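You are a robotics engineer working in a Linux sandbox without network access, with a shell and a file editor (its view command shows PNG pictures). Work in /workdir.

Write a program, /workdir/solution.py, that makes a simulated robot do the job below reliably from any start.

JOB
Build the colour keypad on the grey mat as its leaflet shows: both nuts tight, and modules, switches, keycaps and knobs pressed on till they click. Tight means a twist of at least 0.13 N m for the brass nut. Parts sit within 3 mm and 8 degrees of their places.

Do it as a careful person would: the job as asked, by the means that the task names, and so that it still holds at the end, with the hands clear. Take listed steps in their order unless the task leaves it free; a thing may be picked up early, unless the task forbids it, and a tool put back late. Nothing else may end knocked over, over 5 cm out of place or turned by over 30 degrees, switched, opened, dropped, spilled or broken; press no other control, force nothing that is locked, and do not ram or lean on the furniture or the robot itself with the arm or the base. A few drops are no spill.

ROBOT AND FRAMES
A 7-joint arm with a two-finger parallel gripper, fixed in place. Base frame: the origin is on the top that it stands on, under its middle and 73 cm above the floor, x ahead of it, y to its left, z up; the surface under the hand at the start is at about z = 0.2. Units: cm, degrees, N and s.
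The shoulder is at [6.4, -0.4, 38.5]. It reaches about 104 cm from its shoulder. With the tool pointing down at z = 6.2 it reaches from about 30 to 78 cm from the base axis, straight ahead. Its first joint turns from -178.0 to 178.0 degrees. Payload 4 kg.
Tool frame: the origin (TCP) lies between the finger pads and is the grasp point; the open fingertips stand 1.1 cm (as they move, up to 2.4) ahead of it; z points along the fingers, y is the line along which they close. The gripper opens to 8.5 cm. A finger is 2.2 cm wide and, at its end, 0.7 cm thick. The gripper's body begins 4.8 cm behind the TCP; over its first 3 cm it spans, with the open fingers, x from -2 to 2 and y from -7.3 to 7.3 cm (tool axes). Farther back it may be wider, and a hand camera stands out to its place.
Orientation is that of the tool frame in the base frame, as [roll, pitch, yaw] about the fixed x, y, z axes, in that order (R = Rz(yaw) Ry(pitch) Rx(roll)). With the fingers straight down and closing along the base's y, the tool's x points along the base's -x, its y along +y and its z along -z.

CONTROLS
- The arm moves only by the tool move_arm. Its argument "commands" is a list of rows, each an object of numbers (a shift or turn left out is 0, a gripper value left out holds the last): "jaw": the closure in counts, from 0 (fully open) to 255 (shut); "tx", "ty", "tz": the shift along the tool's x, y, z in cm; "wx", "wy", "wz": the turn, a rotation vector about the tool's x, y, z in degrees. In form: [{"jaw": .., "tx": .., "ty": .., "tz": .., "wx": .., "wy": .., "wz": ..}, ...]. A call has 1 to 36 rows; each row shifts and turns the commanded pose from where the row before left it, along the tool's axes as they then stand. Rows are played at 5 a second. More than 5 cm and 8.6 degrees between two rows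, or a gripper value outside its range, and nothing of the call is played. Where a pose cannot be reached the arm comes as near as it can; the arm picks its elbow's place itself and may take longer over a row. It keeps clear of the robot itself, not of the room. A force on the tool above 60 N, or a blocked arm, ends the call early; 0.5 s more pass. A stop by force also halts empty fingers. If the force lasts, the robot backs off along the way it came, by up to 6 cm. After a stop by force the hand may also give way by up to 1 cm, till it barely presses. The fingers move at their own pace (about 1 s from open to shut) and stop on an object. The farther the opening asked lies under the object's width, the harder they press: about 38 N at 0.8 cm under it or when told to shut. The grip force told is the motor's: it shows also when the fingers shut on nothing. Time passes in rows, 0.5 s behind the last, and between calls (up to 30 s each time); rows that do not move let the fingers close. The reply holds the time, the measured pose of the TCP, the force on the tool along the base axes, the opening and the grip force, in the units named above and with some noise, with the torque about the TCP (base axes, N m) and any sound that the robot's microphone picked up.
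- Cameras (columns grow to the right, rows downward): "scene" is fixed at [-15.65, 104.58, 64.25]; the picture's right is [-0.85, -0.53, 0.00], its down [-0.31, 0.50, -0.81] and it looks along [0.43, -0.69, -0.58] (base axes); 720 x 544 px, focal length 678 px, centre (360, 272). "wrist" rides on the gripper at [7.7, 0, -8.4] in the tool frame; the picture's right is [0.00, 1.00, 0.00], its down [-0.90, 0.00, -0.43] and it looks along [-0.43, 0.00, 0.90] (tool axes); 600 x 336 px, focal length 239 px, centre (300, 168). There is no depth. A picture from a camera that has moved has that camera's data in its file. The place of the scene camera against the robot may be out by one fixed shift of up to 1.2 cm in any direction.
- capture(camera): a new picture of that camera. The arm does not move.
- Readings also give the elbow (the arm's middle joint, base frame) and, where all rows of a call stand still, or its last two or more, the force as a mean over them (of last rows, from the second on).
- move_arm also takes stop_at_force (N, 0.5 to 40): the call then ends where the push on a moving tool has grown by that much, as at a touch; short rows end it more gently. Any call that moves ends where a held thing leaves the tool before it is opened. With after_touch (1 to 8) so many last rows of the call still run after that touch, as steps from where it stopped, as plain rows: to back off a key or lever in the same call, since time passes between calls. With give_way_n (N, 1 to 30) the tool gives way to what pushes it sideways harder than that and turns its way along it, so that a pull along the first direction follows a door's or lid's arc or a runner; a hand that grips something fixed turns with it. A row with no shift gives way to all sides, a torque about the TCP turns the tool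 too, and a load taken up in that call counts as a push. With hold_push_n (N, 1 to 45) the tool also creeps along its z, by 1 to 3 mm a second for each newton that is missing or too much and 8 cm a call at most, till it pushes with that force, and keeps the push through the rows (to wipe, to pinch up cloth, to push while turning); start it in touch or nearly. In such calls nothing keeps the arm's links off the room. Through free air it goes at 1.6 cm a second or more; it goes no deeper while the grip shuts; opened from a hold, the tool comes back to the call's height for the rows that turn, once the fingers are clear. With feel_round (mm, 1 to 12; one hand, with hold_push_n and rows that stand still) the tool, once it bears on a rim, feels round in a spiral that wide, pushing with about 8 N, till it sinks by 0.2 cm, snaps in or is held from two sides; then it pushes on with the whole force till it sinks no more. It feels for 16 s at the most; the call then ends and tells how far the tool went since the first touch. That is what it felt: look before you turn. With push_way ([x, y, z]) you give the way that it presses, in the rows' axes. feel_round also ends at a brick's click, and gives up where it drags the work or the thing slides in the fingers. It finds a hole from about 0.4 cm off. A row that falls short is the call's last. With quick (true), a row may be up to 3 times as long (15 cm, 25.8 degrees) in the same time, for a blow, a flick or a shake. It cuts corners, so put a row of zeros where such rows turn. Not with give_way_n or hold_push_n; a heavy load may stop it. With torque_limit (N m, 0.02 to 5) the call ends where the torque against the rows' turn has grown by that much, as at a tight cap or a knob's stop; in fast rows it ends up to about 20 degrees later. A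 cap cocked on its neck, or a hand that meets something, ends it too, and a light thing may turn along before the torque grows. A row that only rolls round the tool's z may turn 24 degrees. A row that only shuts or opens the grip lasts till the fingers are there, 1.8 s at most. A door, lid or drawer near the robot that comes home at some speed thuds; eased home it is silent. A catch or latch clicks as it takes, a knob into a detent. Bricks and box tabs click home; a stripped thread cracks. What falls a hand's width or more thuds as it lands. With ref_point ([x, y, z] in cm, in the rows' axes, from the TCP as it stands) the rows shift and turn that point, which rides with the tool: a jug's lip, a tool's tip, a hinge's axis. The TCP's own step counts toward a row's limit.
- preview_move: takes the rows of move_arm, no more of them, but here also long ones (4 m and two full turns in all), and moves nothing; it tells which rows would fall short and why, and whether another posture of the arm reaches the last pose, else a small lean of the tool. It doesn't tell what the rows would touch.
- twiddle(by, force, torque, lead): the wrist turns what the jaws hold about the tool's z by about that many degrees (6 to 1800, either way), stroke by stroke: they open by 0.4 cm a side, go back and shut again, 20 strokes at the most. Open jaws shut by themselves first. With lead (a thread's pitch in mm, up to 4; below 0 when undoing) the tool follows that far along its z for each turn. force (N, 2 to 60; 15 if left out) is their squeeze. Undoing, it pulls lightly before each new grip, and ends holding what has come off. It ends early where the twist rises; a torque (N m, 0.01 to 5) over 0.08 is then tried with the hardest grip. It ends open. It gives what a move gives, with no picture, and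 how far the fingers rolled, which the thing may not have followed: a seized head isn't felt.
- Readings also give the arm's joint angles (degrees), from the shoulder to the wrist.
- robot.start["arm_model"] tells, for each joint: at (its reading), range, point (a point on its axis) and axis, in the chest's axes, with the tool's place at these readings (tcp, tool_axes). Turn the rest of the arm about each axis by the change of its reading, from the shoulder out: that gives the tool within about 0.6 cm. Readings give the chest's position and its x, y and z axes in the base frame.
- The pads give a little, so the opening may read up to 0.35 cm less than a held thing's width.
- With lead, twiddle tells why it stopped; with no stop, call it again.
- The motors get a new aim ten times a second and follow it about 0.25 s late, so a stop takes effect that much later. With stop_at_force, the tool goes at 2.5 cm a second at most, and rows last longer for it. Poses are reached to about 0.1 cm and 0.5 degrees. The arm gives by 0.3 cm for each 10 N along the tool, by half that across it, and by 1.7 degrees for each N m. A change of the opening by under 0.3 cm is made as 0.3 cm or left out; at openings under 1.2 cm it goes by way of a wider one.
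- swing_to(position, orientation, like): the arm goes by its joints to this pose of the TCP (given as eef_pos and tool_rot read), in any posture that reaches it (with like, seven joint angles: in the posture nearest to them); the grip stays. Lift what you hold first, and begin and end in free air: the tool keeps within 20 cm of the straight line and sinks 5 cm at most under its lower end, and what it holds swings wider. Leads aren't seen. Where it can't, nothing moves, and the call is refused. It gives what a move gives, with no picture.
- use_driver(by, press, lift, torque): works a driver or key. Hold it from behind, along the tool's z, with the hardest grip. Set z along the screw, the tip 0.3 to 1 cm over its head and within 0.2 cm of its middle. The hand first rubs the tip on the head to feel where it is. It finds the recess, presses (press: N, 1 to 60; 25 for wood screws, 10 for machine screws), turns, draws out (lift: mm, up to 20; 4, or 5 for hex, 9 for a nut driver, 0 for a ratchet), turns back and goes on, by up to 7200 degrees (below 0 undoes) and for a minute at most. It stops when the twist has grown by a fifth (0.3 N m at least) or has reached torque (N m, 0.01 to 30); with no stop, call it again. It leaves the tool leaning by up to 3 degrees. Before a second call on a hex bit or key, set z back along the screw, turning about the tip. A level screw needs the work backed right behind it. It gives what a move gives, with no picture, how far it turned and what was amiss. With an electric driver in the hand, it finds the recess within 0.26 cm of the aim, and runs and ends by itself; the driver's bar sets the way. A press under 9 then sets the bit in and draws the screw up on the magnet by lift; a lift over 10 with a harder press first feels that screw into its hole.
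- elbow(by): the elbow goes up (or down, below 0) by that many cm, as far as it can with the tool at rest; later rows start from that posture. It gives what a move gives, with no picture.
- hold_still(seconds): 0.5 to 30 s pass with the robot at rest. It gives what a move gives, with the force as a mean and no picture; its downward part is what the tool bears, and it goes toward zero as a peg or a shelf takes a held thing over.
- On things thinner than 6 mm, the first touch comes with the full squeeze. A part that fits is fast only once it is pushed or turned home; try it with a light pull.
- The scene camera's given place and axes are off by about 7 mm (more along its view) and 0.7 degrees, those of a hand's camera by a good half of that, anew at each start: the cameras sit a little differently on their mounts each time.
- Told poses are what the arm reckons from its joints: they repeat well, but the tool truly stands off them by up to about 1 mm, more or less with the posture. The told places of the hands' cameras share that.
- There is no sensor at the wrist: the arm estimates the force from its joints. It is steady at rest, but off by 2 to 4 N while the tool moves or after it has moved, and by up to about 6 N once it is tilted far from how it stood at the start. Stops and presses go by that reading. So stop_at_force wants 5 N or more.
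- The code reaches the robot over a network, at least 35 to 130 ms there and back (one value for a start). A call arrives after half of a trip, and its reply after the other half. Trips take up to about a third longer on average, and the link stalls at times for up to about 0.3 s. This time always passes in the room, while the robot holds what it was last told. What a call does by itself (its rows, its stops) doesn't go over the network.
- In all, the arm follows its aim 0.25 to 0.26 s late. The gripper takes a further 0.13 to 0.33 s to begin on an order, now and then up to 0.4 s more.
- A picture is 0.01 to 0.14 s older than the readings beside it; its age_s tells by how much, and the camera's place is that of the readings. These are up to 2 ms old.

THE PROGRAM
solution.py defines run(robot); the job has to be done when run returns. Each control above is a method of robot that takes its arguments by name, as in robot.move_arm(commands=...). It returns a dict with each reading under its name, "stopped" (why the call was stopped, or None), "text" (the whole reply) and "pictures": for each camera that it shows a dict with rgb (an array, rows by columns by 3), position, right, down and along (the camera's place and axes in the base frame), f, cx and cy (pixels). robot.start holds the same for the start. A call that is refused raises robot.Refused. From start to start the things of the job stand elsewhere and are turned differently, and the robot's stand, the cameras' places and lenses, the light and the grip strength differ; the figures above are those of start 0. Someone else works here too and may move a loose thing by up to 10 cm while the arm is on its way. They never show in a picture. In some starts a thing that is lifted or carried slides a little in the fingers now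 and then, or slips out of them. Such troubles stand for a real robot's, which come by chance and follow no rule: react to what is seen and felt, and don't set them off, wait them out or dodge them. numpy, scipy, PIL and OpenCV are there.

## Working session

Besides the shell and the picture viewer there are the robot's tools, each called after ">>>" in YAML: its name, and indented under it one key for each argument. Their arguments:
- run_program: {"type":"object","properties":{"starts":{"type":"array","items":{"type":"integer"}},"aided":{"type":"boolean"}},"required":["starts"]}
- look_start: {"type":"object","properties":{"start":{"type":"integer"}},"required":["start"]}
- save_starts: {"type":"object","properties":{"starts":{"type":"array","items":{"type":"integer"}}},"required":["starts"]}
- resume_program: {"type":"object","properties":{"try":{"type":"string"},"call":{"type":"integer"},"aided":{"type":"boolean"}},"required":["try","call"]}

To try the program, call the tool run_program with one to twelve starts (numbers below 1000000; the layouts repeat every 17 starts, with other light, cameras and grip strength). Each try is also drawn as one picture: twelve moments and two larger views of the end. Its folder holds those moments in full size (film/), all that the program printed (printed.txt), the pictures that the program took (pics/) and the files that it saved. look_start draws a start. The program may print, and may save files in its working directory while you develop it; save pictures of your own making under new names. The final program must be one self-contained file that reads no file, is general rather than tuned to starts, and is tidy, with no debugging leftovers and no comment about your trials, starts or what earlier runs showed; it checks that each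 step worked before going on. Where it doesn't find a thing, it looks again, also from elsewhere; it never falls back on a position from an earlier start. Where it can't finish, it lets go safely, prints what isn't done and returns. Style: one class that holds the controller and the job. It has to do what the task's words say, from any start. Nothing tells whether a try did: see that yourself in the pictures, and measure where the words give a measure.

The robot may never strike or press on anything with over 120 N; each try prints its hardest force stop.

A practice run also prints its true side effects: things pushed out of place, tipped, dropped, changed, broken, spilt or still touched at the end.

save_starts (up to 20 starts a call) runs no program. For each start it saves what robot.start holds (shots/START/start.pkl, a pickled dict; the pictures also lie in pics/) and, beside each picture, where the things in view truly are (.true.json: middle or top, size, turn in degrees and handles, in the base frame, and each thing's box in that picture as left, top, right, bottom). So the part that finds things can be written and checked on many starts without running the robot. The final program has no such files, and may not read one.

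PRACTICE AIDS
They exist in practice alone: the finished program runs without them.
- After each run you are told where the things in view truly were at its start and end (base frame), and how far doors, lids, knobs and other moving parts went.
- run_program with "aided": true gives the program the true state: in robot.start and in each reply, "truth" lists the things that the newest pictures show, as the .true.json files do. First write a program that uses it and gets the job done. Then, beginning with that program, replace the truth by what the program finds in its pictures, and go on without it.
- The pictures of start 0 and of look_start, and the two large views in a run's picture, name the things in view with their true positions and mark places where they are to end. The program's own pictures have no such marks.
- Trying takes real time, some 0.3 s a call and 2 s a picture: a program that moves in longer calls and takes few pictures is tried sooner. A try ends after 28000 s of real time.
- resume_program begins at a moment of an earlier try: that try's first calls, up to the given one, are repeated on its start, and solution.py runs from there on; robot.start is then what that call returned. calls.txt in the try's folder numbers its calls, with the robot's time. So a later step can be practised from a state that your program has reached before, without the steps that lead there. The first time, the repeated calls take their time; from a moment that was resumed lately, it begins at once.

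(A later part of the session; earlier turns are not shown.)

```bash
cd /workdir && cat src/h_survey.py
```

```text
    # ---- taking stock

    def take_mat(self, pose):
        """Keeps the mat's frame with its y toward the leaflet, which stands on the side away from the robot."""
        self.mat = pose if carry(inverse(pose), SHOULDER)[1] < 0 else pose @ turn(z=180)
        self.leaflet = self.mat @ LEAFLET

    def note_leaflet(self, view):
        """Finds by its drawing of the keypad how far to the left or right the leaflet stands."""
        fit = refine_long([view], MODELS["leaflet"], self.leaflet, 16, 0.8)
        if fit.support > 0.4:
            self.leaflet = fit.pose

    def views_of_the_table(self):
        """First the scene camera's picture, then pictures from high above, all round the robot."""
        picture = self.robot.start["pictures"]["scene"]
        yield [make_view(picture, told_camera(picture), neutral_colour(picture["rgb"]))]
        views = []
        for bearing in range(-100, 101, 40):
            pose = turn(z=bearing) @ upright((48, 0, 40), 0) @ turn(y=22)
            if self.swing(pose, natural_joints(pose, 0)):
                views.append(self.look())
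        yield views

    def find_mat(self):
        """Finds the mat, takes its grey as the neutral colour, and gives a view of all of it."""
        for views in self.views_of_the_table():
            self.take_mat(scan(views, MODELS["mat"], MAT_TOP, (15, 0), 65, 1.5, range(180), True).pose)
            yaw = yaw_of(self.mat)
            if view := self.look_at(carry(self.mat, (0, 6, 0)), 46, [yaw + 90]):
                spots = project(view, carry(self.mat, MODELS["mat"].point * 0.8))
                self.neutral = np.median(sample(cv2.blur(view.picture["rgb"], (5, 5)), spots[None])[0], axis=0)
                view = self.look()
                found = scan([view], MODELS["mat"], MAT_TOP, self.mat[:2, 3], 6, 2.5, yaw + np.arange(-5, 6), True)
                self.take_mat(refine([view], MODELS["mat"], found.pose).pose)
                if found.score > 0.15:
                    self.note_leaflet(view)
                    return view
            self.mat = None
        raise Missing("the grey mat was not found")

    def survey(self, rows, columns):
        heading, views = yaw_of(self.mat) + 90, []
        for index, across in enumerate(rows):
            for along in columns[::(-1) ** index]:
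                views.append(self.look_at(carry(self.mat, (along, across, 0)), 23, [heading, heading + 180]))
        return [view for view in views if view]

    def search(self, views, kind, middle, within, heights):
        """The likeliest pose of a large part that lies at one of some heights, or None."""
        found = max((scan(views, OUTLINES[kind], z, middle, within, 3.5, range(0, PARTS[kind].period, 2))
                     for z in heights), key=lambda entry: entry.score)
        return refine_long(views, MODELS[kind], found.pose).pose if found.score > PARTS[kind].chance else None

    def calibrate_camera(self, plate, far_views):
        """Finds how the wrist camera sits, from near and far views of the plate; gives the plate's pose."""
        radial = outward_at(plate[:3, 3])
        views = [self.look_at(carry(plate, (along, 0, 0.3)), 18.5, [radial + heading], pitch)
                 for along, heading, pitch in ((-4, -100, 0), (-4, 0, 20), (4, 0, -12), (4, 100, 0))]
        views = [view for view in views if view]
        if len(views) < 3:
            return None
        rough = calibrate(views, self.mount, plate, 1.0, [plate_in_view(view, plate) for view in views])
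        level = RACK_TOP if rough.plate[2, 3] > 0.7 else MAT_TOP
        fit = calibrate(views, rough.mount, shift(z=level - rough.plate[2, 3]) @ rough.plate, 1e-3)
        if fit.support < 0.4:
            return None
        for view in far_views:
            view.camera = view.tool @ fit.mount
            if refine([view], MODELS["plate"], fit.plate).support > 0.45:
                views.append(view)
        fit = calibrate(views, fit.mount, fit.plate, 1e-3)
        self.mount = fit.mount
        return fit.plate

    def take_stock(self):
        overview = self.find_mat()
        for rows, columns in [SURVEY, *SEARCHES[:2]]:
            views = self.survey(rows, columns)
            plate = self.search(views, "plate", self.mat[:2, 3], 36, [RACK_TOP])
            if plate is not None and (plate := self.calibrate_camera(plate, views)) is not None:
                break
        else:
            raise Missing("the plate was not found")
        for view in [overview, *views]:
            view.camera = view.tool @ self.mount
        self.take_mat(refine_long([overview], MODELS["mat"], self.mat, 1.6, 1.2).pose)
        self.take_mat(refine(views, MODELS["mat"], self.mat).pose)
        self.note_leaflet(overview)
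        self.things = [Thing("plate", plate)]
        for kind, heights in (("board", [RACK_TOP, MAT_TOP]), ("base", [MAT_TOP]), ("rack", [MAT_TOP])):
            middle, within = (self.mat[:2, 3], 11) if kind == "rack" else (self.mat[:2, 3], 38)
            pose = self.search([self.behind(view, self.things) for view in views], kind, middle, within, heights)
            if pose is not None:
                self.things.append(Thing(kind, pose))
        for view in views:
            self.note_parts(view, middle_of_view(view), 24)
        for thing in self.things:
            thing.sure = thing.kind not in SMALL or thing.merit > 0.15 and not self.on_the_edge(thing)

    def look_under_the_parts(self):
        """Looks at the rack and round it, which the board and the plate hid till they were taken off."""
        middle = carry(self.mat, (0, 4, 0))
        views = self.views_over(middle)
        pose = self.search([self.behind(view, [self.keypad]) for view in views], "rack", middle[:2], 8, [MAT_TOP])
        if pose is not None:
            self.things = [thing for thing in self.things if thing.kind != "rack"] + [Thing("rack", pose, sure=True)]
        for view in views:
            self.note_parts(view, middle, 14)

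    def on_our_side(self, point):
        """Whether a point lies where this kit's parts can: not under the robot, the leaflet or the other kit."""
        along, across, _ = carry(inverse(self.mat), point)
        other_kit = along < -31 and -17 < across < 17
        leaflets = min(distances([point], pose, solids)[0] for pose, solids in self.fixtures()[1::2]) < 0.3
        return not other_kit and not leaflets and norm(point[:2]) > 13 and abs(along) < 45 and -36 < across < 28

    def on_the_edge(self, thing):
        """Whether a small part lies so near the mat's edge that it may stand askew."""
        return abs((np.abs(carry(inverse(self.mat), thing.middle)[:2]) - MAT_HALF).max()) < 1.6

    def past(self, view, things):
        """The view with what the robot and some things hide left out."""
        view = self.behind(view, things)
        view.blockers.append((np.eye(4), ROBOT_SOLIDS))
        return view

    def note_parts(self, view, middle, within):
        """Adds what a view shows of upright small parts round a point to the evidence for each of them."""
        view = self.past(view, [thing for thing in self.things if not thing.plain])
        marks = [mark for mark in blobs(view, middle, within + 1.5) if self.on_our_side(mark.point)]
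        fits = []
        for mark in marks:
            for kind in SMALL:
                if norm(mark.colour[1:] - PARTS[kind].hue) < 0.42:
                    poses = [frame(*mark.point[:2], self.floor_at(mark.point), yaw)
                             for yaw in range(0, PARTS[kind].period, 10 if PARTS[kind].period > 15 else 15)]
                    fits.append(locate(view, kind, poses, max(PARTS[kind].width / 2.4, 1.0)))
        for thing in self.things:
            if thing.plain and norm(thing.pose[:2, 3] - middle[:2]) < within:
                fits.append(locate(view, thing.kind, [thing.pose @ turn(z=yaw) for yaw in (-8, 0, 8)], 0.5))
        fits = sorted((fit for fit in fits if fit and fit.score > 0.2), key=lambda fit: -fit.score)
        for fit in fits:
            fit.merit = max(fit.score - PARTS[fit.kind].chance, -0.03)
        for fit in fits:
            if any(other.kind not in KEYS and other.kind != fit.kind and apart(other.pose, fit.pose) < 1.7
                   and other.merit > (0 if fit.kind in KEYS else max(fit.merit, 0)) for other in fits):
                fit.merit = -0.15
        kept = []
        for thing in self.things:
            if thing.plain:
                same = [fit for fit in fits if fit.kind == thing.kind and apart(fit.pose, thing.pose) < 1.2]
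                fits = [fit for fit in fits if fit not in same]
                if same:
                    thing.merit += same[0].merit
                    thing.pose, thing.score = same[0].pose, same[0].score
                elif norm(thing.pose[:2, 3] - middle[:2]) < within and in_sight(
                        view, carry(thing.pose, oblong(2, 2, 0.9))).all():
                    if all(norm(mark.point[:2] - thing.pose[:2, 3]) > 1.7 for mark in marks):
                        continue
                    thing.merit, thing.score = thing.merit - 0.2, 0.0
            if not thing.plain or thing.merit > 0:
                kept.append(thing)
        for fit in fits:
            if fit.merit > 0 and not any(
                    fit.kind == thing.kind and apart(fit.pose, thing.pose) < 1.2 for thing in kept):
                kept.append(fit)
        self.things = kept

    # ---- finding what has moved or fallen

    def namesakes(self, thing):
        """A thing and every other guess at what lies in its place."""
        return [other for other in self.things if other is thing or thing.kind in SMALL and other.kind in SMALL
                and norm(other.middle[:2] - thing.middle[:2]) < 1.5]

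    def forget(self, things):
        self.things = [thing for thing in self.things if thing not in things]

    def levels_at(self, point):
        """The heights of the surfaces that a small part near a point may lie on."""
        tops = [carry(thing.pose, body.high)[2] for thing in self.things if thing.kind not in SMALL
                for body in thing.bulk if body.high[0] - body.low[0] > 10 or body.high[1] - body.low[1] > 10
                if np.all(np.abs(carry(inverse(thing.pose), point) - (body.low + body.high) / 2)[:2]
                          < (body.high - body.low)[:2] / 2 + 1.2)]
        return [self.floor_at(point), *sorted(tops)[-2:]]

    def views_round(self, point, distance=17.5):
        """Views of a point, aslant from three sides."""
        self.rise_to(HOVER + 2)
        if self.opening < 8:
            self.set_opening(8.5)
        turns = (-110, 0, 110) if self.roll < 0 else (110, 0, -110)
        views = [self.look_at(point, distance, outward_at(point) + heading * np.array([1, 0.6, 1.3]), 0, 24)
                 for heading in turns]
        return [view for view in views if view]

    def weigh(self, fit, views):
        """Takes off a fit's score what chance adds on the keypad's busy top; voids it where it cannot be right."""
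        buried = self.clearances(fit.middle[None], [thing for thing in self.things if thing.kind in SMALL])[0] < 0.3
        if buried or not fit.score or norm(hue_at(views, fit.middle) - PARTS[fit.kind].hue) > 0.4:
            fit.score = 0.0
        fit.score -= 0.12 * (fit.middle[2] > 2.6)
        return fit

    def examine(self, thing):
        """Finds from close by how a small part lies; tells whether it is there and of its kind."""
        kind, views = thing.kind, [self.past(view, []) for view in self.views_round(thing.middle)]
        levels, askew = self.levels_at(thing.middle), self.on_the_edge(thing)
        fits = [self.weigh(fit_from_all_sides(views, kind, poses, askew=askew), views) for level in levels
                for poses in rest_poses(kind, np.append(thing.middle[:2], level))]
        best = max(fits, key=lambda fit: fit.score - 0.07 * fit.toppled)
        spot = np.append(best.middle[:2], levels[0])
        rivals = [fit_from_all_sides(views, other, rest_poses(other, spot)[0], askew=askew)
                  for other in SMALL if other != kind and norm(np.subtract(PARTS[other].hue, PARTS[kind].hue)) < 0.3]
        self.trace("examined", thing.kind, len(views), " ".join(f"{f.kind[:2]}{tip_of(f.pose):.0f}:{f.score:.2f}" for f in fits + rivals), best.pose)
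        if len(views) < 2 or best.score < 0.38 or any(
                rival.score > best.score and norm(rival.middle - best.middle) < 1.2 for rival in rivals):
            return False
        self.forget([*self.namesakes(best), thing])
        thing.pose, thing.score, thing.merit, thing.sure = best.pose, best.score, PROVEN, True
        self.things.append(thing)
        return True

    def letdowns_at(self, thing):
        """How often such a part has been expected in vain at a thing's place."""
        return sum(kind == thing.kind and norm(place[:2] - thing.middle[:2]) < 1.5 for kind, place in self.letdowns)

    def suspects(self, kind, views, point, within, known):
        """Fits of a small part to whatever some views show round a point that is not known, the likeliest first."""
        spots = [np.append(mark.point[:2], self.floor_at(mark.point)) for view in views
                 for mark in blobs(self.past(view, known), middle_of_view(view), 24)
                 if norm(mark.colour[1:] - PARTS[kind].hue) < 0.8 and self.on_our_side(mark.point)]
        spots += [np.append(top[:2], self.levels_at(top)[-1])
                  for top in carry(self.keypad.pose, list(product(np.arange(-11, 12, 2.2), (-2, 0, 2), [0])))]
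        tried, fits = [], []
        for spot in spots:
            if norm(spot[:2] - point[:2]) < within and all(norm(spot - other) > 1.2 for other in tried):
                tried.append(spot)
                near = sorted((view for view in views if in_sight(view, spot[None] + UP)[0]),
                              key=lambda view: norm(view.camera[:3, 3] - spot))[:3]
                fit = self.weigh(fit_from_all_sides(near, kind, sum(rest_poses(kind, spot, 30), []), 1.2), near)
                fit.merit = (fit.score - 0.1 * (len(near) < 2) - 0.15 * self.letdowns_at(fit)
                             - norm(spot[:2] - point[:2]) / 200)
                if fit.score > 0.25 and all(norm(fit.middle - thing.middle) > 1.2 for thing in known):
                    fits.append(fit)
        return sorted(fits, key=lambda fit: -fit.merit)

    def seek(self, kind, views, point, within, known):
        """Examines the unknown objects that some views show round a point, till one proves to be a small part."""
        suspects, looked = self.suspects(kind, views, point, within, known), []
        self.trace("suspects", kind, " ".join(f"{fit.score:.2f}@{fit.middle[0]:.0f},{fit.middle[1]:.0f}" for fit in suspects[:14]))
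        for suspect in suspects:
            if len(looked) < 4 and all(norm(suspect.middle - place) > 1.5 for place in looked):
                if self.examine(suspect):
                    return
                looked.append(suspect.middle)
                self.letdowns.append((kind, suspect.middle))

    def views_over(self, point):
        views = [self.look_at(np.append(point[:2], 0), 24, outward_at(point) + np.array([heading, heading + 180]))
                 for heading in (-60, 60)]
        return [view for view in views if view]

    def find_fallen(self, thing, within):
        """Finds a large part near its last pose, even where it leans on something; tells whether it did."""
        self.forget([thing])
        point, kind = np.append(thing.pose[:2, 3], 1), thing.kind
        above = self.look_at(point, 30, yaw_of(thing.pose) + np.array([90, -90, 0, 180]))
        if above is None:
            return False
        views, fits = [above, *self.views_round(point, 25)], []
        for view in (above, self.behind(above, [other for other in self.things if other.kind in ("base", "plate")])):
            found = max((scan([view], OUTLINES[kind], z, point[:2], within, 3.5, range(0, PARTS[kind].period, 2))
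                         for z in (MAT_TOP, RACK_TOP, 2.4)), key=lambda entry: entry.score)
            fits.append(fit_fallen(views, kind, shift(z=MAT_TOP - found.pose[2, 3]) @ found.pose))
        fit = max(fits, key=lambda entry: entry.support)
        self.trace("fallen", kind, [round(entry.support, 2) for entry in fits], fit.pose)
        if fit.support < 0.3:
            return False
        thing.pose = fit.pose
        for level in (MAT_TOP, RACK_TOP):
            if tilt_of(fit.pose) < 2 and abs(fit.pose[2, 3] - level) < 0.25:
                thing.pose = refine(views, MODELS[kind], frame(*fit.pose[:2, 3], level, yaw_of(fit.pose))).pose
        self.things.append(thing)
        return True

    def look_again(self, thing):
        """Looks round the place where a thing was expected but has not been found."""
        self.forget([thing])
        if thing.kind not in SMALL:
            self.find_fallen(thing, 12)
            return
        self.letdowns.append((thing.kind, thing.middle))
        views = self.views_over(thing.middle)
        for view in views:
            self.note_parts(view, thing.middle, 14)
        if not self.candidates(thing.kind):
            self.seek(thing.kind, views, thing.middle, 12, [other for other in self.things if other.sure])

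    def look_for_fallen(self):
        """Lets what has left the fingers come to rest, and looks for it where it fell."""
        thing, self.fallen = self.fallen, None
        self.call("hold_still", seconds=1.5)
        self.rise_to(self.aim[2, 3] + 5)
        if thing.kind in SMALL:
            point = np.append(thing.middle[:2], 1)
            self.seek(thing.kind, self.views_round(point, 23), point, 22, self.things)
        elif not self.find_fallen(thing, 10) and thing is self.keypad:
            self.keypad = self.find("base")

    def candidates(self, kind):
        """The likely places of a kind of part, the surest first."""
        def lead(thing):
            return thing.merit - max((other.merit for other in self.namesakes(thing) if other is not thing), default=0)
        return sorted((thing for thing in self.things if thing.kind == kind and lead(thing) > 0
                       and (thing.merit > PROVEN - 1 or self.letdowns_at(thing) < 2)), key=lambda thing: -lead(thing))

    def find(self, kind):
        """A part of a kind; where none is known, the table is searched, wider and from other places each time."""
        for rows, columns in SEARCHES:
            if self.candidates(kind):
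                break
            self.trace("search", kind)
            views = self.survey(rows, columns)
            if kind in SMALL:
                for view in views:
                    self.note_parts(view, middle_of_view(view), 24)
                if not self.candidates(kind):
                    trusted = (rows, columns) == SEARCHES[0]
                    known = [thing for thing in self.things if thing.kind not in SMALL or thing.sure and trusted]
                    self.seek(kind, views, self.mat[:3, 3], 99, known)
            else:
                pose = self.search([self.behind(view, self.things) for view in views], kind, self.mat[:2, 3], 38,
                                   [RACK_TOP, MAT_TOP])
                if pose is not None:
                    self.things.append(Thing(kind, pose, sure=True))
        if not self.candidates(kind):
            raise Missing(f"the {kind} was not found")
        return self.candidates(kind)[0]
```

```bash
cd /workdir && cat src/i_hand.py
```

```text
    # ---- picking up and putting down

    def stances(self, centre, axes, width, leans):
        """The tool poses within reach that have the fingertips just past a point, at some leans."""
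        straight = shift(*centre) @ axes @ shift(z=fingertip(width) - 0.5) @ turn(x=180)
        for lean in leans:
            tool = leaned(straight, centre, straight[:3, 1], lean)
            tool = backed(tool, max(0, self.floor_at(centre) + 0.05 - finger_depth(tool, width)) / -tool[2, 2])
            roll = abs(self.roll_at(tool))
            if in_reach(tool) and in_reach(backed(tool, 5)) and roll < 190 - 1.5 * abs(lean):
                yield tool, lean, roll

    def square_grasps(self, thing):
        """Ways to take a thing by the sides that it is fitted by, the handiest first."""
        entry, small, options = PARTS[thing.kind], thing.kind in SMALL, []
        grips = [0.1] if small and self.on_the_edge(thing) else np.arange(entry.grip, max(entry.grip, 0) + 0.1, 0.3)
        leans = range(LEANS[0], LEANS[1] + 1, 5) if small else range(-30, 31, 5)
        for spin in range(0, 360, min(entry.period, 180)):
            pose = thing.pose @ turn(z=spin)
            if small and abs(pose[2, 1]) > 0.1:
                continue
            later = abs(self.roll_at(upright(self.keypad.pose[:3, 3], yaw_of(self.keypad.pose) + spin)))
            axes = turn(z=yaw_of(pose)) if small else shift(*-pose[:3, 3]) @ pose
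            for grip, along in product(grips, [0] if small else np.arange(-10, 10.1, 0.5)):
                centre = thing.middle if small and thing.toppled else carry(pose, (along, 0, grip + 0.5))
                for tool, lean, roll in self.stances(centre, axes, entry.width, leans):
                    if small and thing.toppled:
                        cost = righting_cost(tip_of(pose), lean) + roll / 10
                    else:
                        cost = (0.5 * abs(lean) + 8 * bool(lean) + 2 * abs(along)
                                + max(roll, later * (entry.period == 360)) / 60)
                    cost += 20 * max(0, grip - entry.grip)
                    options += [Grasp(tool, min(entry.width + 2 * gap, 8.5), lean, spin * (entry.period < 180),
                                      cost + extra) for gap, extra in ((0.7, 0), (0.35, 3))]
        return sorted(options, key=lambda option: option.cost)[:400]

    def rough_grasps(self, thing):
        """Ways to take a small part anyhow, only to move it to a better place."""
        corners, options = carry(thing.pose, MODELS[thing.kind].corners), []
        for spin, offset in product(range(0, 360, 30), (0, -0.7, 0.7)):
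            axes = turn(z=yaw_of(thing.pose) + spin)
            width = np.ptp(corners @ axes[:3, 1])
            for tool, lean, roll in self.stances(thing.middle + offset * axes[:3, 0], axes, width, range(-30, 31, 15)):
                cost = abs(lean) + 15 * abs(offset) + 15 * bool(spin % 90) + roll / 60
                options.append(Grasp(tool, width + 0.8, lean, 0, cost, rough=True))
        return sorted(options, key=lambda option: option.cost)

    def room_for(self, grasp, ignore):
        """The clearance of the hand on the last of its way to a grasp."""
        return min(self.room(backed(grasp.tool, back), grasp.opening, ignore) - min(0.1 * back, 0.5)
                   for back in (0, 1.2, 2.5, 5, 9))

    def plan_grasp(self, thing, ignore=()):
        """The handiest way to take a thing that keeps the hand clear of the others, or None."""
        tight = []
        for option in self.square_grasps(thing) + (self.rough_grasps(thing) if thing.kind in SMALL else []):
            option.room = self.room_for(option, [*self.namesakes(thing), *ignore])
            if option.room > 0.25 and self.can_reach(option.tool):
                return option
            if -0.1 < option.room <= 0.25:
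                tight.append(option)
        tight.sort(key=lambda option: -option.room)
        return next((option for option in tight if self.can_reach(option.tool)), None)

    def clear_away(self, thing, kept):
        """Moves a small part to a free place, away from a thing that stands for the room to be kept."""
        if self.pick_up(thing):
            self.things.append(kept)
            try:
                self.put_aside()
            finally:
                self.forget([kept])
        else:
            self.look_again(thing)

    def make_room(self, thing):
        """Moves away a small part that keeps the hand from another thing; tells whether there was one."""
        others = [other for other in self.things if other.kind in SMALL and other not in self.namesakes(thing)]
        grasp = self.plan_grasp(thing, others)
        for other in others if grasp else []:
            rest = [third for third in self.things if third is not other]
            if self.room_for(grasp, rest) < 0.25 and self.plan_grasp(other):
                kept = Thing(thing.kind, shift(*thing.middle[:2]), merit=0.0)
                kept.bulk = lump(10, 10, 2)
                self.clear_away(other, kept)
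                return True
        return False

    def approach(self, tool, opening=None):
        """Goes to where the fingertips wait over a pose, and looks."""
        tips = carry(tool, (0, 0, fingertip(self.opening if opening is None else opening)))
        self.travel(backed(tool, max(HOVER - tips[2], 2.0) / -tool[2, 2]), opening, 0)
        self.settle(self.aim)
        return self.look()

    def close_in(self, goal, force=9.0, stride=0.5):
        """Goes straight to a pose, feeling for anything in the way; tells whether it got there."""
        return self.glide(goal, stride=stride, rest=1, stop_at_force=force)

    def set_opening(self, opening):
        self.play([self.aim], opening)

    def check_place(self, thing, view, examined):
        """Corrects a thing's pose by a view; tells whether it is still there."""
        shape = MODELS[thing.kind]
        if examined:
            pose = refine([view], shape, thing.pose, reaches=(2.5, 2, 1.5)).pose
            thing.pose = pose if apart(pose, thing.pose) < 0.3 else thing.pose
            return borne_out(view, shape, thing.pose) > 0.3
        if thing.kind in SMALL:
            before = thing.pose
            self.note_parts(view, thing.pose[:3, 3], 6.5)
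            return thing in self.things and thing.score > 0.52 and apart(thing.pose, before) < 0.7
        fit = refine_long([view], shape, thing.pose)
        self.trace("check", thing.kind, fit.support, inverse(thing.pose) @ fit.pose)
        if fit.support > 0.3:
            thing.pose = fit.pose
            self.note_parts(view, thing.pose[:3, 3], 9)
        return fit.support > 0.3

    def pick_up(self, thing):
        """Takes a thing and lifts it clear; gives the grasp used, or None if the thing was not as expected."""
        entry, examined = PARTS[thing.kind], False
        for _ in range(5):
            if thing.kind in SMALL and not (examined or thing.sure and thing.plain):
                if not (examined := self.examine(thing)):
                    return None
            plan = self.plan_grasp(thing)
            if plan is None:
                self.trace("hemmed", thing.kind, thing.pose)
                if self.make_room(thing):
                    continue
                return None
            before = thing.pose
            if not self.check_place(thing, self.approach(plan.tool, plan.opening), examined):
                if examined or thing.kind not in SMALL or thing not in self.things:
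                    return None
                thing.sure = False
                continue
            thing.pose = nearest_twin(thing.kind, thing.pose, before)
            plan.tool = thing.pose @ inverse(before) @ plan.tool
            room = min(self.room(backed(plan.tool, back), plan.opening, self.namesakes(thing)) for back in (0, 2))
            if apart(thing.pose, before) < 0.8 and norm(rotation_vector(inverse(before) @ thing.pose)) < 8 \
                    and room > min(plan.room, 0.25) - 0.15:
                break
        else:
            return None
        self.trace("grasp", thing.kind, thing.pose, thing.score, thing.merit, plan.lean, plan.rough, plan.room)
        above = self.aim
        self.glide(backed(plan.tool, 2.2))
        arrived = self.close_in(plan.tool)
        if arrived:
            if abs(self.height_over(plan.tool)) > 0.06 and lean_of(plan.tool) < 1:
                self.settle(plan.tool)
            self.set_opening(0.0 if plan.rough or entry.width < 2.5 else entry.width - 1.5)
        width = self.state["grip_width"]
        too_high = thing.kind in SOCKETS and self.height_over(plan.tool) > 0.2
        square = abs(width - entry.width + 0.1) < 0.4 and not too_high
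        if not arrived or not (width > 0.8 if plan.rough else square):
            self.set_opening(plan.opening)
            self.glide(above)
            return None
        thing.grip = inverse(self.tool()) @ thing.pose @ turn(z=plan.spin)
        if not plan.rough:
            thing.grip = squared(thing.grip)
        self.forget(self.namesakes(thing))
        self.held = thing
        self.glide(backed(self.aim, norm(above[:3, 3] - self.aim[:3, 3])), stride=1.5)
        return plan

    def release(self, rise=4.0):
        """Opens the fingers a little and draws them back."""
        width, self.held = self.state["grip_width"], None
        self.set_opening(min(width + (0.7 if width < 5 else 1.3), 8.5))
        self.glide(backed(self.aim, rise), rest=2)

    def tool_for(self, pose):
        """The tool pose that puts the held thing down at a pose, with the fingers just off the table."""
        goal = pose @ inverse(self.held.grip)
        depth = finger_depth(goal, self.state["grip_width"])
        return shift(z=max(0.03, self.floor_at(pose[:3, 3]) + 0.05 - depth)) @ goal

    def put_at(self, pose):
        thing, goal = self.held, self.tool_for(pose)
        self.trace("set down", thing.kind, pose, lean_of(goal))
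        self.travel(shift(z=1.5) @ goal, rest=0)
        self.close_in(goal, 6.0 + lean_of(goal) / 15, 0.3)
        thing.pose, thing.merit, thing.sure = pose, 1.0, tilt_of(pose) < 1
        self.things.append(thing)
        self.release()

    def set_down(self, poses):
        """Puts the held thing down at the first of some poses that the hand can get to."""
        for pose in poses:
            goal = self.tool_for(pose)
            ways = [shift(z=1.5) @ goal] + [backed(goal, back) for back in (0, 2.5, 5)]
            if all(map(in_reach, ways)) and abs(self.roll_at(goal)) < 165 - 1.5 * lean_of(goal) and all(
                    self.room(way, self.state["grip_width"] + 1) > 0.4 for way in ways) and self.can_reach(goal):
                self.put_at(pose)
                return
        raise Trouble(f"there is no room to put the {self.held.kind} down")

    def free_poses(self, tips):
        """Poses for the held part on free spots of the mat, by its tip first and then by nearness to the hand."""
        thing = self.held
        spots = carry(self.mat, [(along, across, 0) for along in range(-24, 25, 2) for across in range(-13, 14, 2)])
        radii, room = norm(spots[:, :2] - SHOULDER[:2], axis=1), self.clearances(spots + UP)
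        cost = norm(spots - self.aim[:3, 3], axis=1) + 30 * (3.5 - room).clip(0) + 99 * (np.abs(radii - 49) > 17)
        for tip in tips:
            tool = turn(y=tip) @ inverse(thing.grip)
            if tool[2, 2] < 0 and LEANS[0] - 1 < np.degrees(np.arcsin(tool[2, 0])) < LEANS[1] + 1:
                roomy = (3 * np.abs(radii - 48) + 10 * (7 - room).clip(0)) * (abs(tip) > 45)
                for spot in spots[np.argsort(cost + roomy)][:60]:
                    poses = [resting(thing.kind, spot, yaw, tip) for yaw in range(0, 360, 20)]
                    yield from sorted(poses, key=lambda pose: abs(self.roll_at(pose @ inverse(thing.grip))))[:8]

    def put_aside(self):
        """Puts the held small part down as nearly upright as the hand can."""
        square = abs(self.held.grip[1, 1]) > 0.99
        self.set_down(self.free_poses((0, 10, -10, 20, -20, 90, -90, 105, -105, 180) if square else
                                      (tip_of(self.held.pose),)))

    def empty_hand(self):
        """Puts down what the hand still holds: a small part on a free spot, a large one where it came from."""
        if self.held and self.held.kind in SMALL:
            self.rise_to(self.aim[2, 3] + 3)
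            self.settle(self.aim)
            self.put_aside()
        elif self.held:
            self.put_at(self.held.pose)

    def fetch(self, kind):
        """Takes a part so that it hangs straight under the fingers."""
        for _ in range(12):
            thing = self.find(kind)
            plan = self.pick_up(thing)
            if plan is None:
                self.trace("missed", kind, thing.pose, thing.score)
                self.look_again(thing)
            elif kind in SMALL and (plan.lean or plan.rough or thing.toppled or self.on_the_edge(thing)):
                self.put_aside()
            else:
                return
        raise Trouble(f"the {kind} could not be taken")
```

```bash
cd /workdir && cat src/j_keypad.py src/z_run.py; cat dev.py stub.py t8.py
```

```text
    # ---- the keypad

    def fit_keypad(self, views):
        """Corrects the keypad's pose by some views; tells whether they show it near where it was thought to be."""
        top = STEPS[min(max(len(self.done) - 1, 0), 2)]
        cover = SimpleNamespace(pose=self.keypad.pose, bulk=[
            body for step in self.done[3:] for body in moved(PARTS[step.kind].bulk, step.seat)])
        fit = refine_long([self.behind(view, [cover]) for view in views], MODELS[top.kind], self.keypad.pose @ top.seat)
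        self.trace("keypad", fit.support, inverse(self.keypad.pose) @ fit.pose @ inverse(top.seat))
        if fit.support > 0.25:
            self.keypad.pose = fit.pose @ inverse(top.seat)
        return fit.support > 0.25

    def measure_keypad(self):
        for _ in range(3):
            yaw = yaw_of(self.keypad.pose)
            headings = sorted((yaw - 90, yaw + 90), key=lambda heading: abs(
                self.roll_at(upright(self.keypad.pose[:3, 3], heading))))
            views = [self.look_at(carry(self.keypad.pose, (along, 0, 1)), 17, headings, 0) for along in (-5, 5)]
            if self.fit_keypad([view for view in views if view]):
                return
            top = STEPS[min(max(len(self.done) - 1, 0), 2)]
            pose = self.search(self.survey(*SURVEY), top.kind, self.keypad.pose[:2, 3], 20, [MAT_TOP + top.seat[2, 3]])
            if pose is not None:
                self.keypad.pose = pose @ inverse(top.seat)
        raise Missing("the keypad was not found")

    def suits_keypad(self, pose, margin):
        """Whether the keypad would lie wholly on the mat, with both studs where the hand can stand over them."""
        corners = carry(inverse(self.mat) @ pose, oblong(25, 7, 0))[:, :2]
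        radii = norm(carry(pose, [(x, 0, 0) for x in STUDS])[:, :2] - SHOULDER[:2], axis=1)
        return (abs(pose[2, 3] - MAT_TOP) < 0.1 and tilt_of(pose) < 1 and np.all(np.abs(corners) < MAT_HALF - margin)
                and np.all(np.abs(radii - 49.5) < 21.5 - 2 * margin))

    def keypad_spot(self):
        """The best place on the mat for the keypad, and the small parts that lie in its way."""
        others = [thing for thing in self.things if thing is not self.keypad]
        outlines = [carry(thing.pose, bulk_points(thing)) * [1, 1, 0] + UP for thing in others]
        points, firsts = np.vstack(outlines), np.cumsum([0] + [len(outline) for outline in outlines[:-1]])
        best = None
        for along, across, yaw in product(range(-15, 16), np.arange(-11.5, 12, 0.5), (0, -15, 15)):
            pose = self.mat @ frame(along, across, 0, yaw)
            if self.suits_keypad(pose, 0.7):
                gaps = np.minimum.reduceat(distances(points, pose, PARTS["base"].bulk[:1]), firsts)
                near = [thing for thing, gap in zip(others, gaps) if gap < (1.0 if thing.kind in SMALL else 1.8)]
                cost = (sum(20 if thing.kind in SMALL else 1000 for thing in near) + abs(yaw) / 5
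                        + 0.2 * apart(pose, self.keypad.pose) + 2 * np.sum((2.5 - gaps).clip(0, 1.5)))
                if best is None or cost < best[0]:
                    best = cost, pose, near
        if best is None or best[0] >= 1000:
            raise Trouble("there is no room for the keypad on the mat")
        return best[1:]

    def lay_out_keypad(self):
        """Sees to it that the keypad lies on the mat and within reach."""
        for _ in range(10):
            if self.suits_keypad(self.keypad.pose, 0.0):
                return
            spot, in_the_way = self.keypad_spot()
            self.trace("spot", inverse(self.mat) @ spot, [thing.kind for thing in in_the_way])
            if in_the_way:
                self.clear_away(in_the_way[0], Thing("base", spot))
                continue
            if self.pick_up(self.keypad):
                turns = (0, 180) if not self.done[1:] else (0,)
                self.set_down(sorted((spot @ turn(z=spin) for spin in turns), key=lambda pose: abs(
                    self.roll_at(pose @ inverse(self.keypad.grip)) - self.roll)))
            self.measure_keypad()
        raise Trouble("the base could not be laid on the mat")

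    # ---- fitting the parts

    def goal_for(self, step):
        """The tool pose that brings the held part to its seat; of two, the one whose camera sees more of the keypad."""
        def cost(goal):
            inward = goal[:3, 0] @ (self.keypad.pose[:3, 3] + self.keypad.pose[:3, 0] * 2 - goal[:3, 3]) > 0
            return abs(self.roll_at(goal)) - 60 * inward
        spins = (0,) if PARTS[step.kind].period == 360 else (0, 180)
        return min((self.keypad.pose @ step.seat @ turn(z=spin) @ inverse(self.held.grip) for spin in spins), key=cost)

    def height_over(self, goal):
        return self.tool()[2, 3] - goal[2, 3]

    def correct_grip(self, view):
        """Finds how the held board or plate sits in the fingers."""
        thing, bare = self.held, SimpleNamespace(**{**vars(view), "blockers": view.blockers[:1]})
        fit = max((refine([bare], MODELS[thing.kind], view.tool @ shift(along) @ thing.grip, IN_HAND,
                          axes=view.tool[:3, :3]) for along in (0, -0.4, 0.4, -0.8, 0.8)), key=lambda fit: fit.support)
        grip = inverse(view.tool) @ fit.pose
        self.trace("in hand", thing.kind, fit.support, grip[:3, 3] - thing.grip[:3, 3],
                   rotation_vector(grip @ inverse(thing.grip)))
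        if fit.support < 0.35:
            raise Trouble(f"the {thing.kind} has shifted in the fingers")
        thing.grip = grip

    def line_up(self, step, offset=np.eye(4)):
        """Brings the held part exactly over its seat, just clear of the keypad; gives the tool's pose when seated."""
        goal, large = self.goal_for(step), step.kind not in SMALL
        if large:
            side = np.sign(carry(inverse(goal), self.aim[:3, 3])[1])
            self.travel(shift(z=4) @ goal @ shift(y=8 * side))
        else:
            self.travel(shift(z=3) @ goal)
        view, before = self.look(), self.keypad.pose
        if large:
            self.correct_grip(view)
        if not self.fit_keypad([view]) or apart(before, self.keypad.pose) > (0.2 if large else 1.0):
            self.measure_keypad()
        elif large:
            self.keypad.pose = before
        if not self.suits_keypad(self.keypad.pose, -0.3):
            raise Trouble("the keypad has been moved off its place")
        goal = self.goal_for(step) @ offset
        ready = shift(z=PARTS[step.kind].entry + 0.3) @ goal
        if apart(self.aim, ready) > 1.2:
            self.travel(shift(z=1.0) @ ready, rest=0)
        if not self.close_in(ready, 6.0):
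            raise Trouble(f"the {step.kind} met something over its place")
        self.align(ready, *((0.05, 10) if large else ()))
        return goal

    def lay_on(self, step):
        """Lowers the board or the plate over the studs."""
        thing, loose = self.held, max(0.1, -0.05 - PARTS[step.kind].grip)
        for along, across in ((0, 0), (0, 0), (0.09, 0), (-0.09, 0), (0, 0.09), (0, -0.09)):
            goal = self.line_up(step, shift(along, across))
            self.close_in(shift(z=loose) @ goal, 6.0, 0.15)
            self.trace("lowered", self.height_over(goal))
            if self.height_over(goal) < loose + 0.3:
                break
            self.glide(shift(z=4) @ goal)
            self.measure_keypad()
        else:
            raise Trouble(f"the {step.kind} did not go over the studs")
        self.release(5.0)
        view, seat = self.look(), self.keypad.pose @ step.seat
        fit = refine([view], MODELS[step.kind], seat, FREE)
        self.trace("laid", fit.support, inverse(seat) @ fit.pose)
        thing.pose = seat
        seen_seated = fit.support > 0.3 and seated(fit.pose, seat)
        if not (seen_seated or self.find_fallen(thing, 6) and seated(thing.pose, seat)):
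            raise Trouble(f"the {step.kind} does not lie flat in its place")
        self.forget([thing])
        self.keypad.pose = refine([view], MODELS[step.kind], seat).pose @ inverse(step.seat)

    def nut_height(self, step):
        """The height of the TCP for turning the nut, with the fingertips well clear of the plate."""
        entry = PARTS["nut"]
        seated_at = carry(self.keypad.pose, step.seat[:3, 3])[2] + entry.grip + fingertip(entry.width)
        return seated_at + max(0.2, 0.45 * (1 - self.turned / THREAD))

    def start_nut(self, step):
        """Sets the held nut on its stud and gives it a first turn."""
        goal = self.line_up(step)
        self.close_in(goal, 5.0, 0.08)
        self.trace("touch", self.height_over(goal))
        if self.height_over(goal) > 0.6:
            self.play([self.aim] * 5, hold_push_n=8, feel_round=3)
            self.trace("felt", self.height_over(goal))
        if self.height_over(goal) > 0.6:
            raise Trouble("the nut did not go onto its stud")
        self.play([self.aim @ turn(z=20 * count) for count in range(1, 5)], hold_push_n=5)
        self.nut, self.held, self.turned = self.held, None, 0.0
        self.nut.pose = self.keypad.pose @ step.seat

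    def return_to_nut(self, step):
        """Takes hold again of a nut that was left on its stud."""
        self.measure_keypad()
        place = np.append(carry(self.keypad.pose, step.seat[:3, 3])[:2], self.nut_height(step))
        goal = upright(place, outward_at(place))
        self.travel(shift(z=3) @ goal, 3.2)
        self.settle(self.aim)
        if not self.close_in(goal, 6.0):
            raise Trouble("the fingers met something by the nut")
        self.set_opening(0.0)
        if self.state["grip_width"] < 1.5:
            self.fallen, self.nut = self.nut, None
            self.set_opening(3.2)
            raise Trouble("the nut is no longer on its stud")

    def twiddle(self, by, torque):
        """Turns the nut; gives how far the fingers rolled, and whether the twist stopped them."""
        self.call("twiddle", by=by, force=15, torque=torque, lead=NUT_PITCH if by > 0 else -NUT_PITCH)
        self.aim, self.opening = self.tool(), self.state["grip_width"]
        rolled = abs(self.state["fingers rolled"])
        self.turned = max(0.0, self.turned + np.sign(by) * rolled)
        return rolled, "twist" in (self.state["stopped"] or "")

    def tighten(self, step):
        """Turns the nut till it is tight; tells whether it got so after running down its thread."""
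        axis, firm = self.aim[:2, 3], 0
        for _ in range(16):
            rolled, stopped = self.twiddle(40 if firm else 1800, TIGHT + 0.02 * bool(firm))
            if self.state["stopped"] and not stopped:
                raise Trouble("the fingers lost the nut")
            firm = firm + 1 if stopped else 0
            if firm > 3 or firm > 1 and rolled < 5:
                return self.turned > 0.6 * THREAD
            if self.turned > 1.6 * THREAD:
                return False
            self.settle(upright((*axis, self.nut_height(step)), heading_of(self.aim)))
        raise Trouble("the nut did not hold its twist")

    def unscrew(self):
        """Undoes the nut, and takes it off its stud if a light pull does that."""
        for _ in range(5):
            self.twiddle(-900, 2 * TIGHT)
            if self.state["gripper_force"] > 5:
                break
        self.set_opening(0.0)
        if self.close_in(backed(self.aim, 1.2), 6.0, 0.2):
            self.held, self.nut = self.nut, None
            self.check_hold()

    def screw_on(self, step):
        """Starts a nut on its stud, or goes back to the one that is there, and turns it till it is tight."""
        (self.return_to_nut if self.nut else self.start_nut)(step)
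        try:
            if not self.tighten(step):
                self.unscrew()
                raise Trouble("the nut did not run down its thread")
            self.trace("turned", self.turned, self.tool()[2, 3] - self.nut_height(step))
            self.nut = None
        finally:
            if not self.held:
                self.set_opening(max(self.state["grip_width"], 3.1))
                self.glide(backed(self.aim, 4))

    def press_on(self, step):
        """Presses a part home till it clicks."""
        goal, self.clicked = self.line_up(step), False
        self.close_in(shift(z=-0.1) @ goal, 5.0, 0.08)
        self.trace("touch", self.height_over(goal))
        pushes = [{"hold_push_n": 22}, {"hold_push_n": 30}, {"hold_push_n": 26, "feel_round": 3}]
        for options in pushes[::-1] if self.height_over(goal) > 0.33 else pushes:
            if not self.clicked:
                self.play([self.aim] * 6, **options)
                self.trace("pressed", self.clicked, self.height_over(goal))
        self.play([self.aim] * 3, hold_push_n=2)
        if not self.clicked:
            raise Trouble(f"the {step.kind} did not click home")
        self.release()

    def attempt(self, step):
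        if self.fallen:
            self.look_for_fallen()
        self.empty_hand()
        self.lay_out_keypad()
        if step.kind == "base":
            self.measure_keypad()
            if self.keypad.pose[:3, 0] @ self.mat[:3, 0] < 0:
                self.keypad.pose = self.keypad.pose @ turn(z=180)
            return
        if not self.nut:
            self.fetch(step.kind)
        {"board": self.lay_on, "plate": self.lay_on, "nut": self.screw_on}.get(step.kind, self.press_on)(step)
        self.keypad.bulk = self.keypad.bulk + moved(PARTS[step.kind].bulk, step.seat)

    def fit(self, step):
        """Does a step of the leaflet, and tries again where that goes wrong."""
        for tries_left in range(7, -1, -1):
            try:
                self.attempt(step)
            except Trouble as trouble:
                self.trace("TROUBLE", trouble)
                if isinstance(trouble, Missing) or not tries_left:
                    raise
            else:
                self.done.append(step)
                return

    def withdraw(self):
        """Lets go of anything still held, on the table if need be, and takes the hand clear."""
        with suppress(Trouble):
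            self.empty_hand()
        with suppress(Trouble):
            if self.held:
                self.close_in(shift(z=-self.aim[2, 3]) @ self.aim, 6.0)
                self.release()
        with suppress(Trouble):
            self.rise_to(HOVER + 12)

    def trace(self, *values):
        pass

    def build(self):
        try:
            self.take_stock()
            self.keypad = self.find("base")
            for step in STEPS:
                self.fit(step)
                if step.kind == "plate":
                    self.look_under_the_parts()
        except Trouble as trouble:
            print(f"Stopped: {trouble}. Not done: {', '.join(step.kind for step in STEPS[len(self.done):])}.")
        self.withdraw()


def run(robot):
    KeypadBuilder(robot).build()
import sys,os,traceback; sys.path.insert(0,'/workdir')
from dbg import *
from devrec import Rec
def fmt(v):
    if isinstance(v,np.ndarray): return pp(v) if v.shape==(4,4) else str(v)
    if isinstance(v,(float,np.floating)): return f'{v:.2f}'
    return str(v)
class Dev(KeypadBuilder):
    short=False
    def trace(s,*a): s.robot.P('>',*map(fmt,a))
    def truths(s,word): return [(t['centre'],t['yaw'],t['tilt'],t['foot_top_z']) for t in s.robot.truth or [] if word in t['name']]
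    def fit(s,step):
        pickle.dump({k:v for k,v in vars(s).items() if k not in('robot','state')},open(f'st_{s.robot.n}.pkl','wb'))
        s.robot.P('=====',len(s.done),step.kind,'call',s.robot.n)
        if not s.done: s.robot.P('leaflet',(inverse(s.mat@LEAFLET)@s.leaflet)[:3,3].round(1),' '.join(k+':'+','.join(f'{t.merit*10:.0f}' for t in s.things if t.kind==k) for k in SMALL))
        try: super().fit(step)
        except Trouble as e:
            if len(s.done)<3: raise
            print('SKIP',len(s.done),step.kind,e); s.done.append(step); s.nut=None
            if s.held: s.release()
    def look_for_fallen(s):
        thing=s.fallen; s.slips=getattr(s,'slips',[])+[thing.kind]
        super().look_for_fallen(); s.trace('truth',s.truths(thing.kind))
    def tighten(s,step):
        if s.short: s.twiddle(100,TIGHT); return True
        return super().tighten(step)
def main(robot,cls=Dev):
    r=Rec(robot); b=cls(r)
    try: b.build()
    except Exception: r.P(traceback.format_exc()); print('CRASH',traceback.format_exc()[-300:])
    print('done',len(b.done),'slips',getattr(b,'slips',[]))
import sys; sys.path.insert(0,'/workdir')
def run(robot):
    import dev
    dev.main(robot)
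from t1 import *
CASES=[('025_start18',144,'nut',(27.9,-33.6,.2),0),('025_start18',303,'nut',(27.4,-52.8,.2),None),('025_start22',192,'nut',(52.9,-29.2,.2),0),('025_start31',201,'nut',(24.5,50.2,.2),0),
('025_start22',322,'nut',(49.2,-23,2.7),0),('025_start17',177,'nut',(26.3,55.8,.2),59),('025_start22',414,'radio',(53.9,-14.1,.2),50),('025_start31',368,'screen',(26.3,50.2,.2),122),
('025_start18',172,'nut',(23.1,-29.5,.2),90),('025_start18',1311,'radio',(43.3,-24.9,.2),90),('025_start18',1388,'screen',(33.4,-24.7,.2),0),('025_start22',741,'switch',(60.5,-30.2,.2),90)]
RR={}
def views(run,n,k=3):
    if run not in RR: RR[run]=Run(run)
    R=RR[run]; return R,[R.view(i) for i in [i for i in range(n+1) if R.L[i][0]=='capture'][-k:]]
if __name__=='__main__':
  ims=[]
  for run,n,kind,p,tip in CASES:
    R,V=views(run,n); p=np.array(p)
    F=[fit_from_all_sides(V,kind,P) for P in rest_poses(kind,p)]; b=max(F,key=lambda f:f.score)
    print(run,n,kind,tip,' '.join(f'{tip_of(f.pose):.0f}:{f.score:.2f}{"*" if f is b else ""}' for f in F))
    ims+=[crop(v,p+(0,0,.7),60,4,[(kind,F[0].pose if tip==0 else b.pose)]) for v in V]
  tile(ims,6)
```

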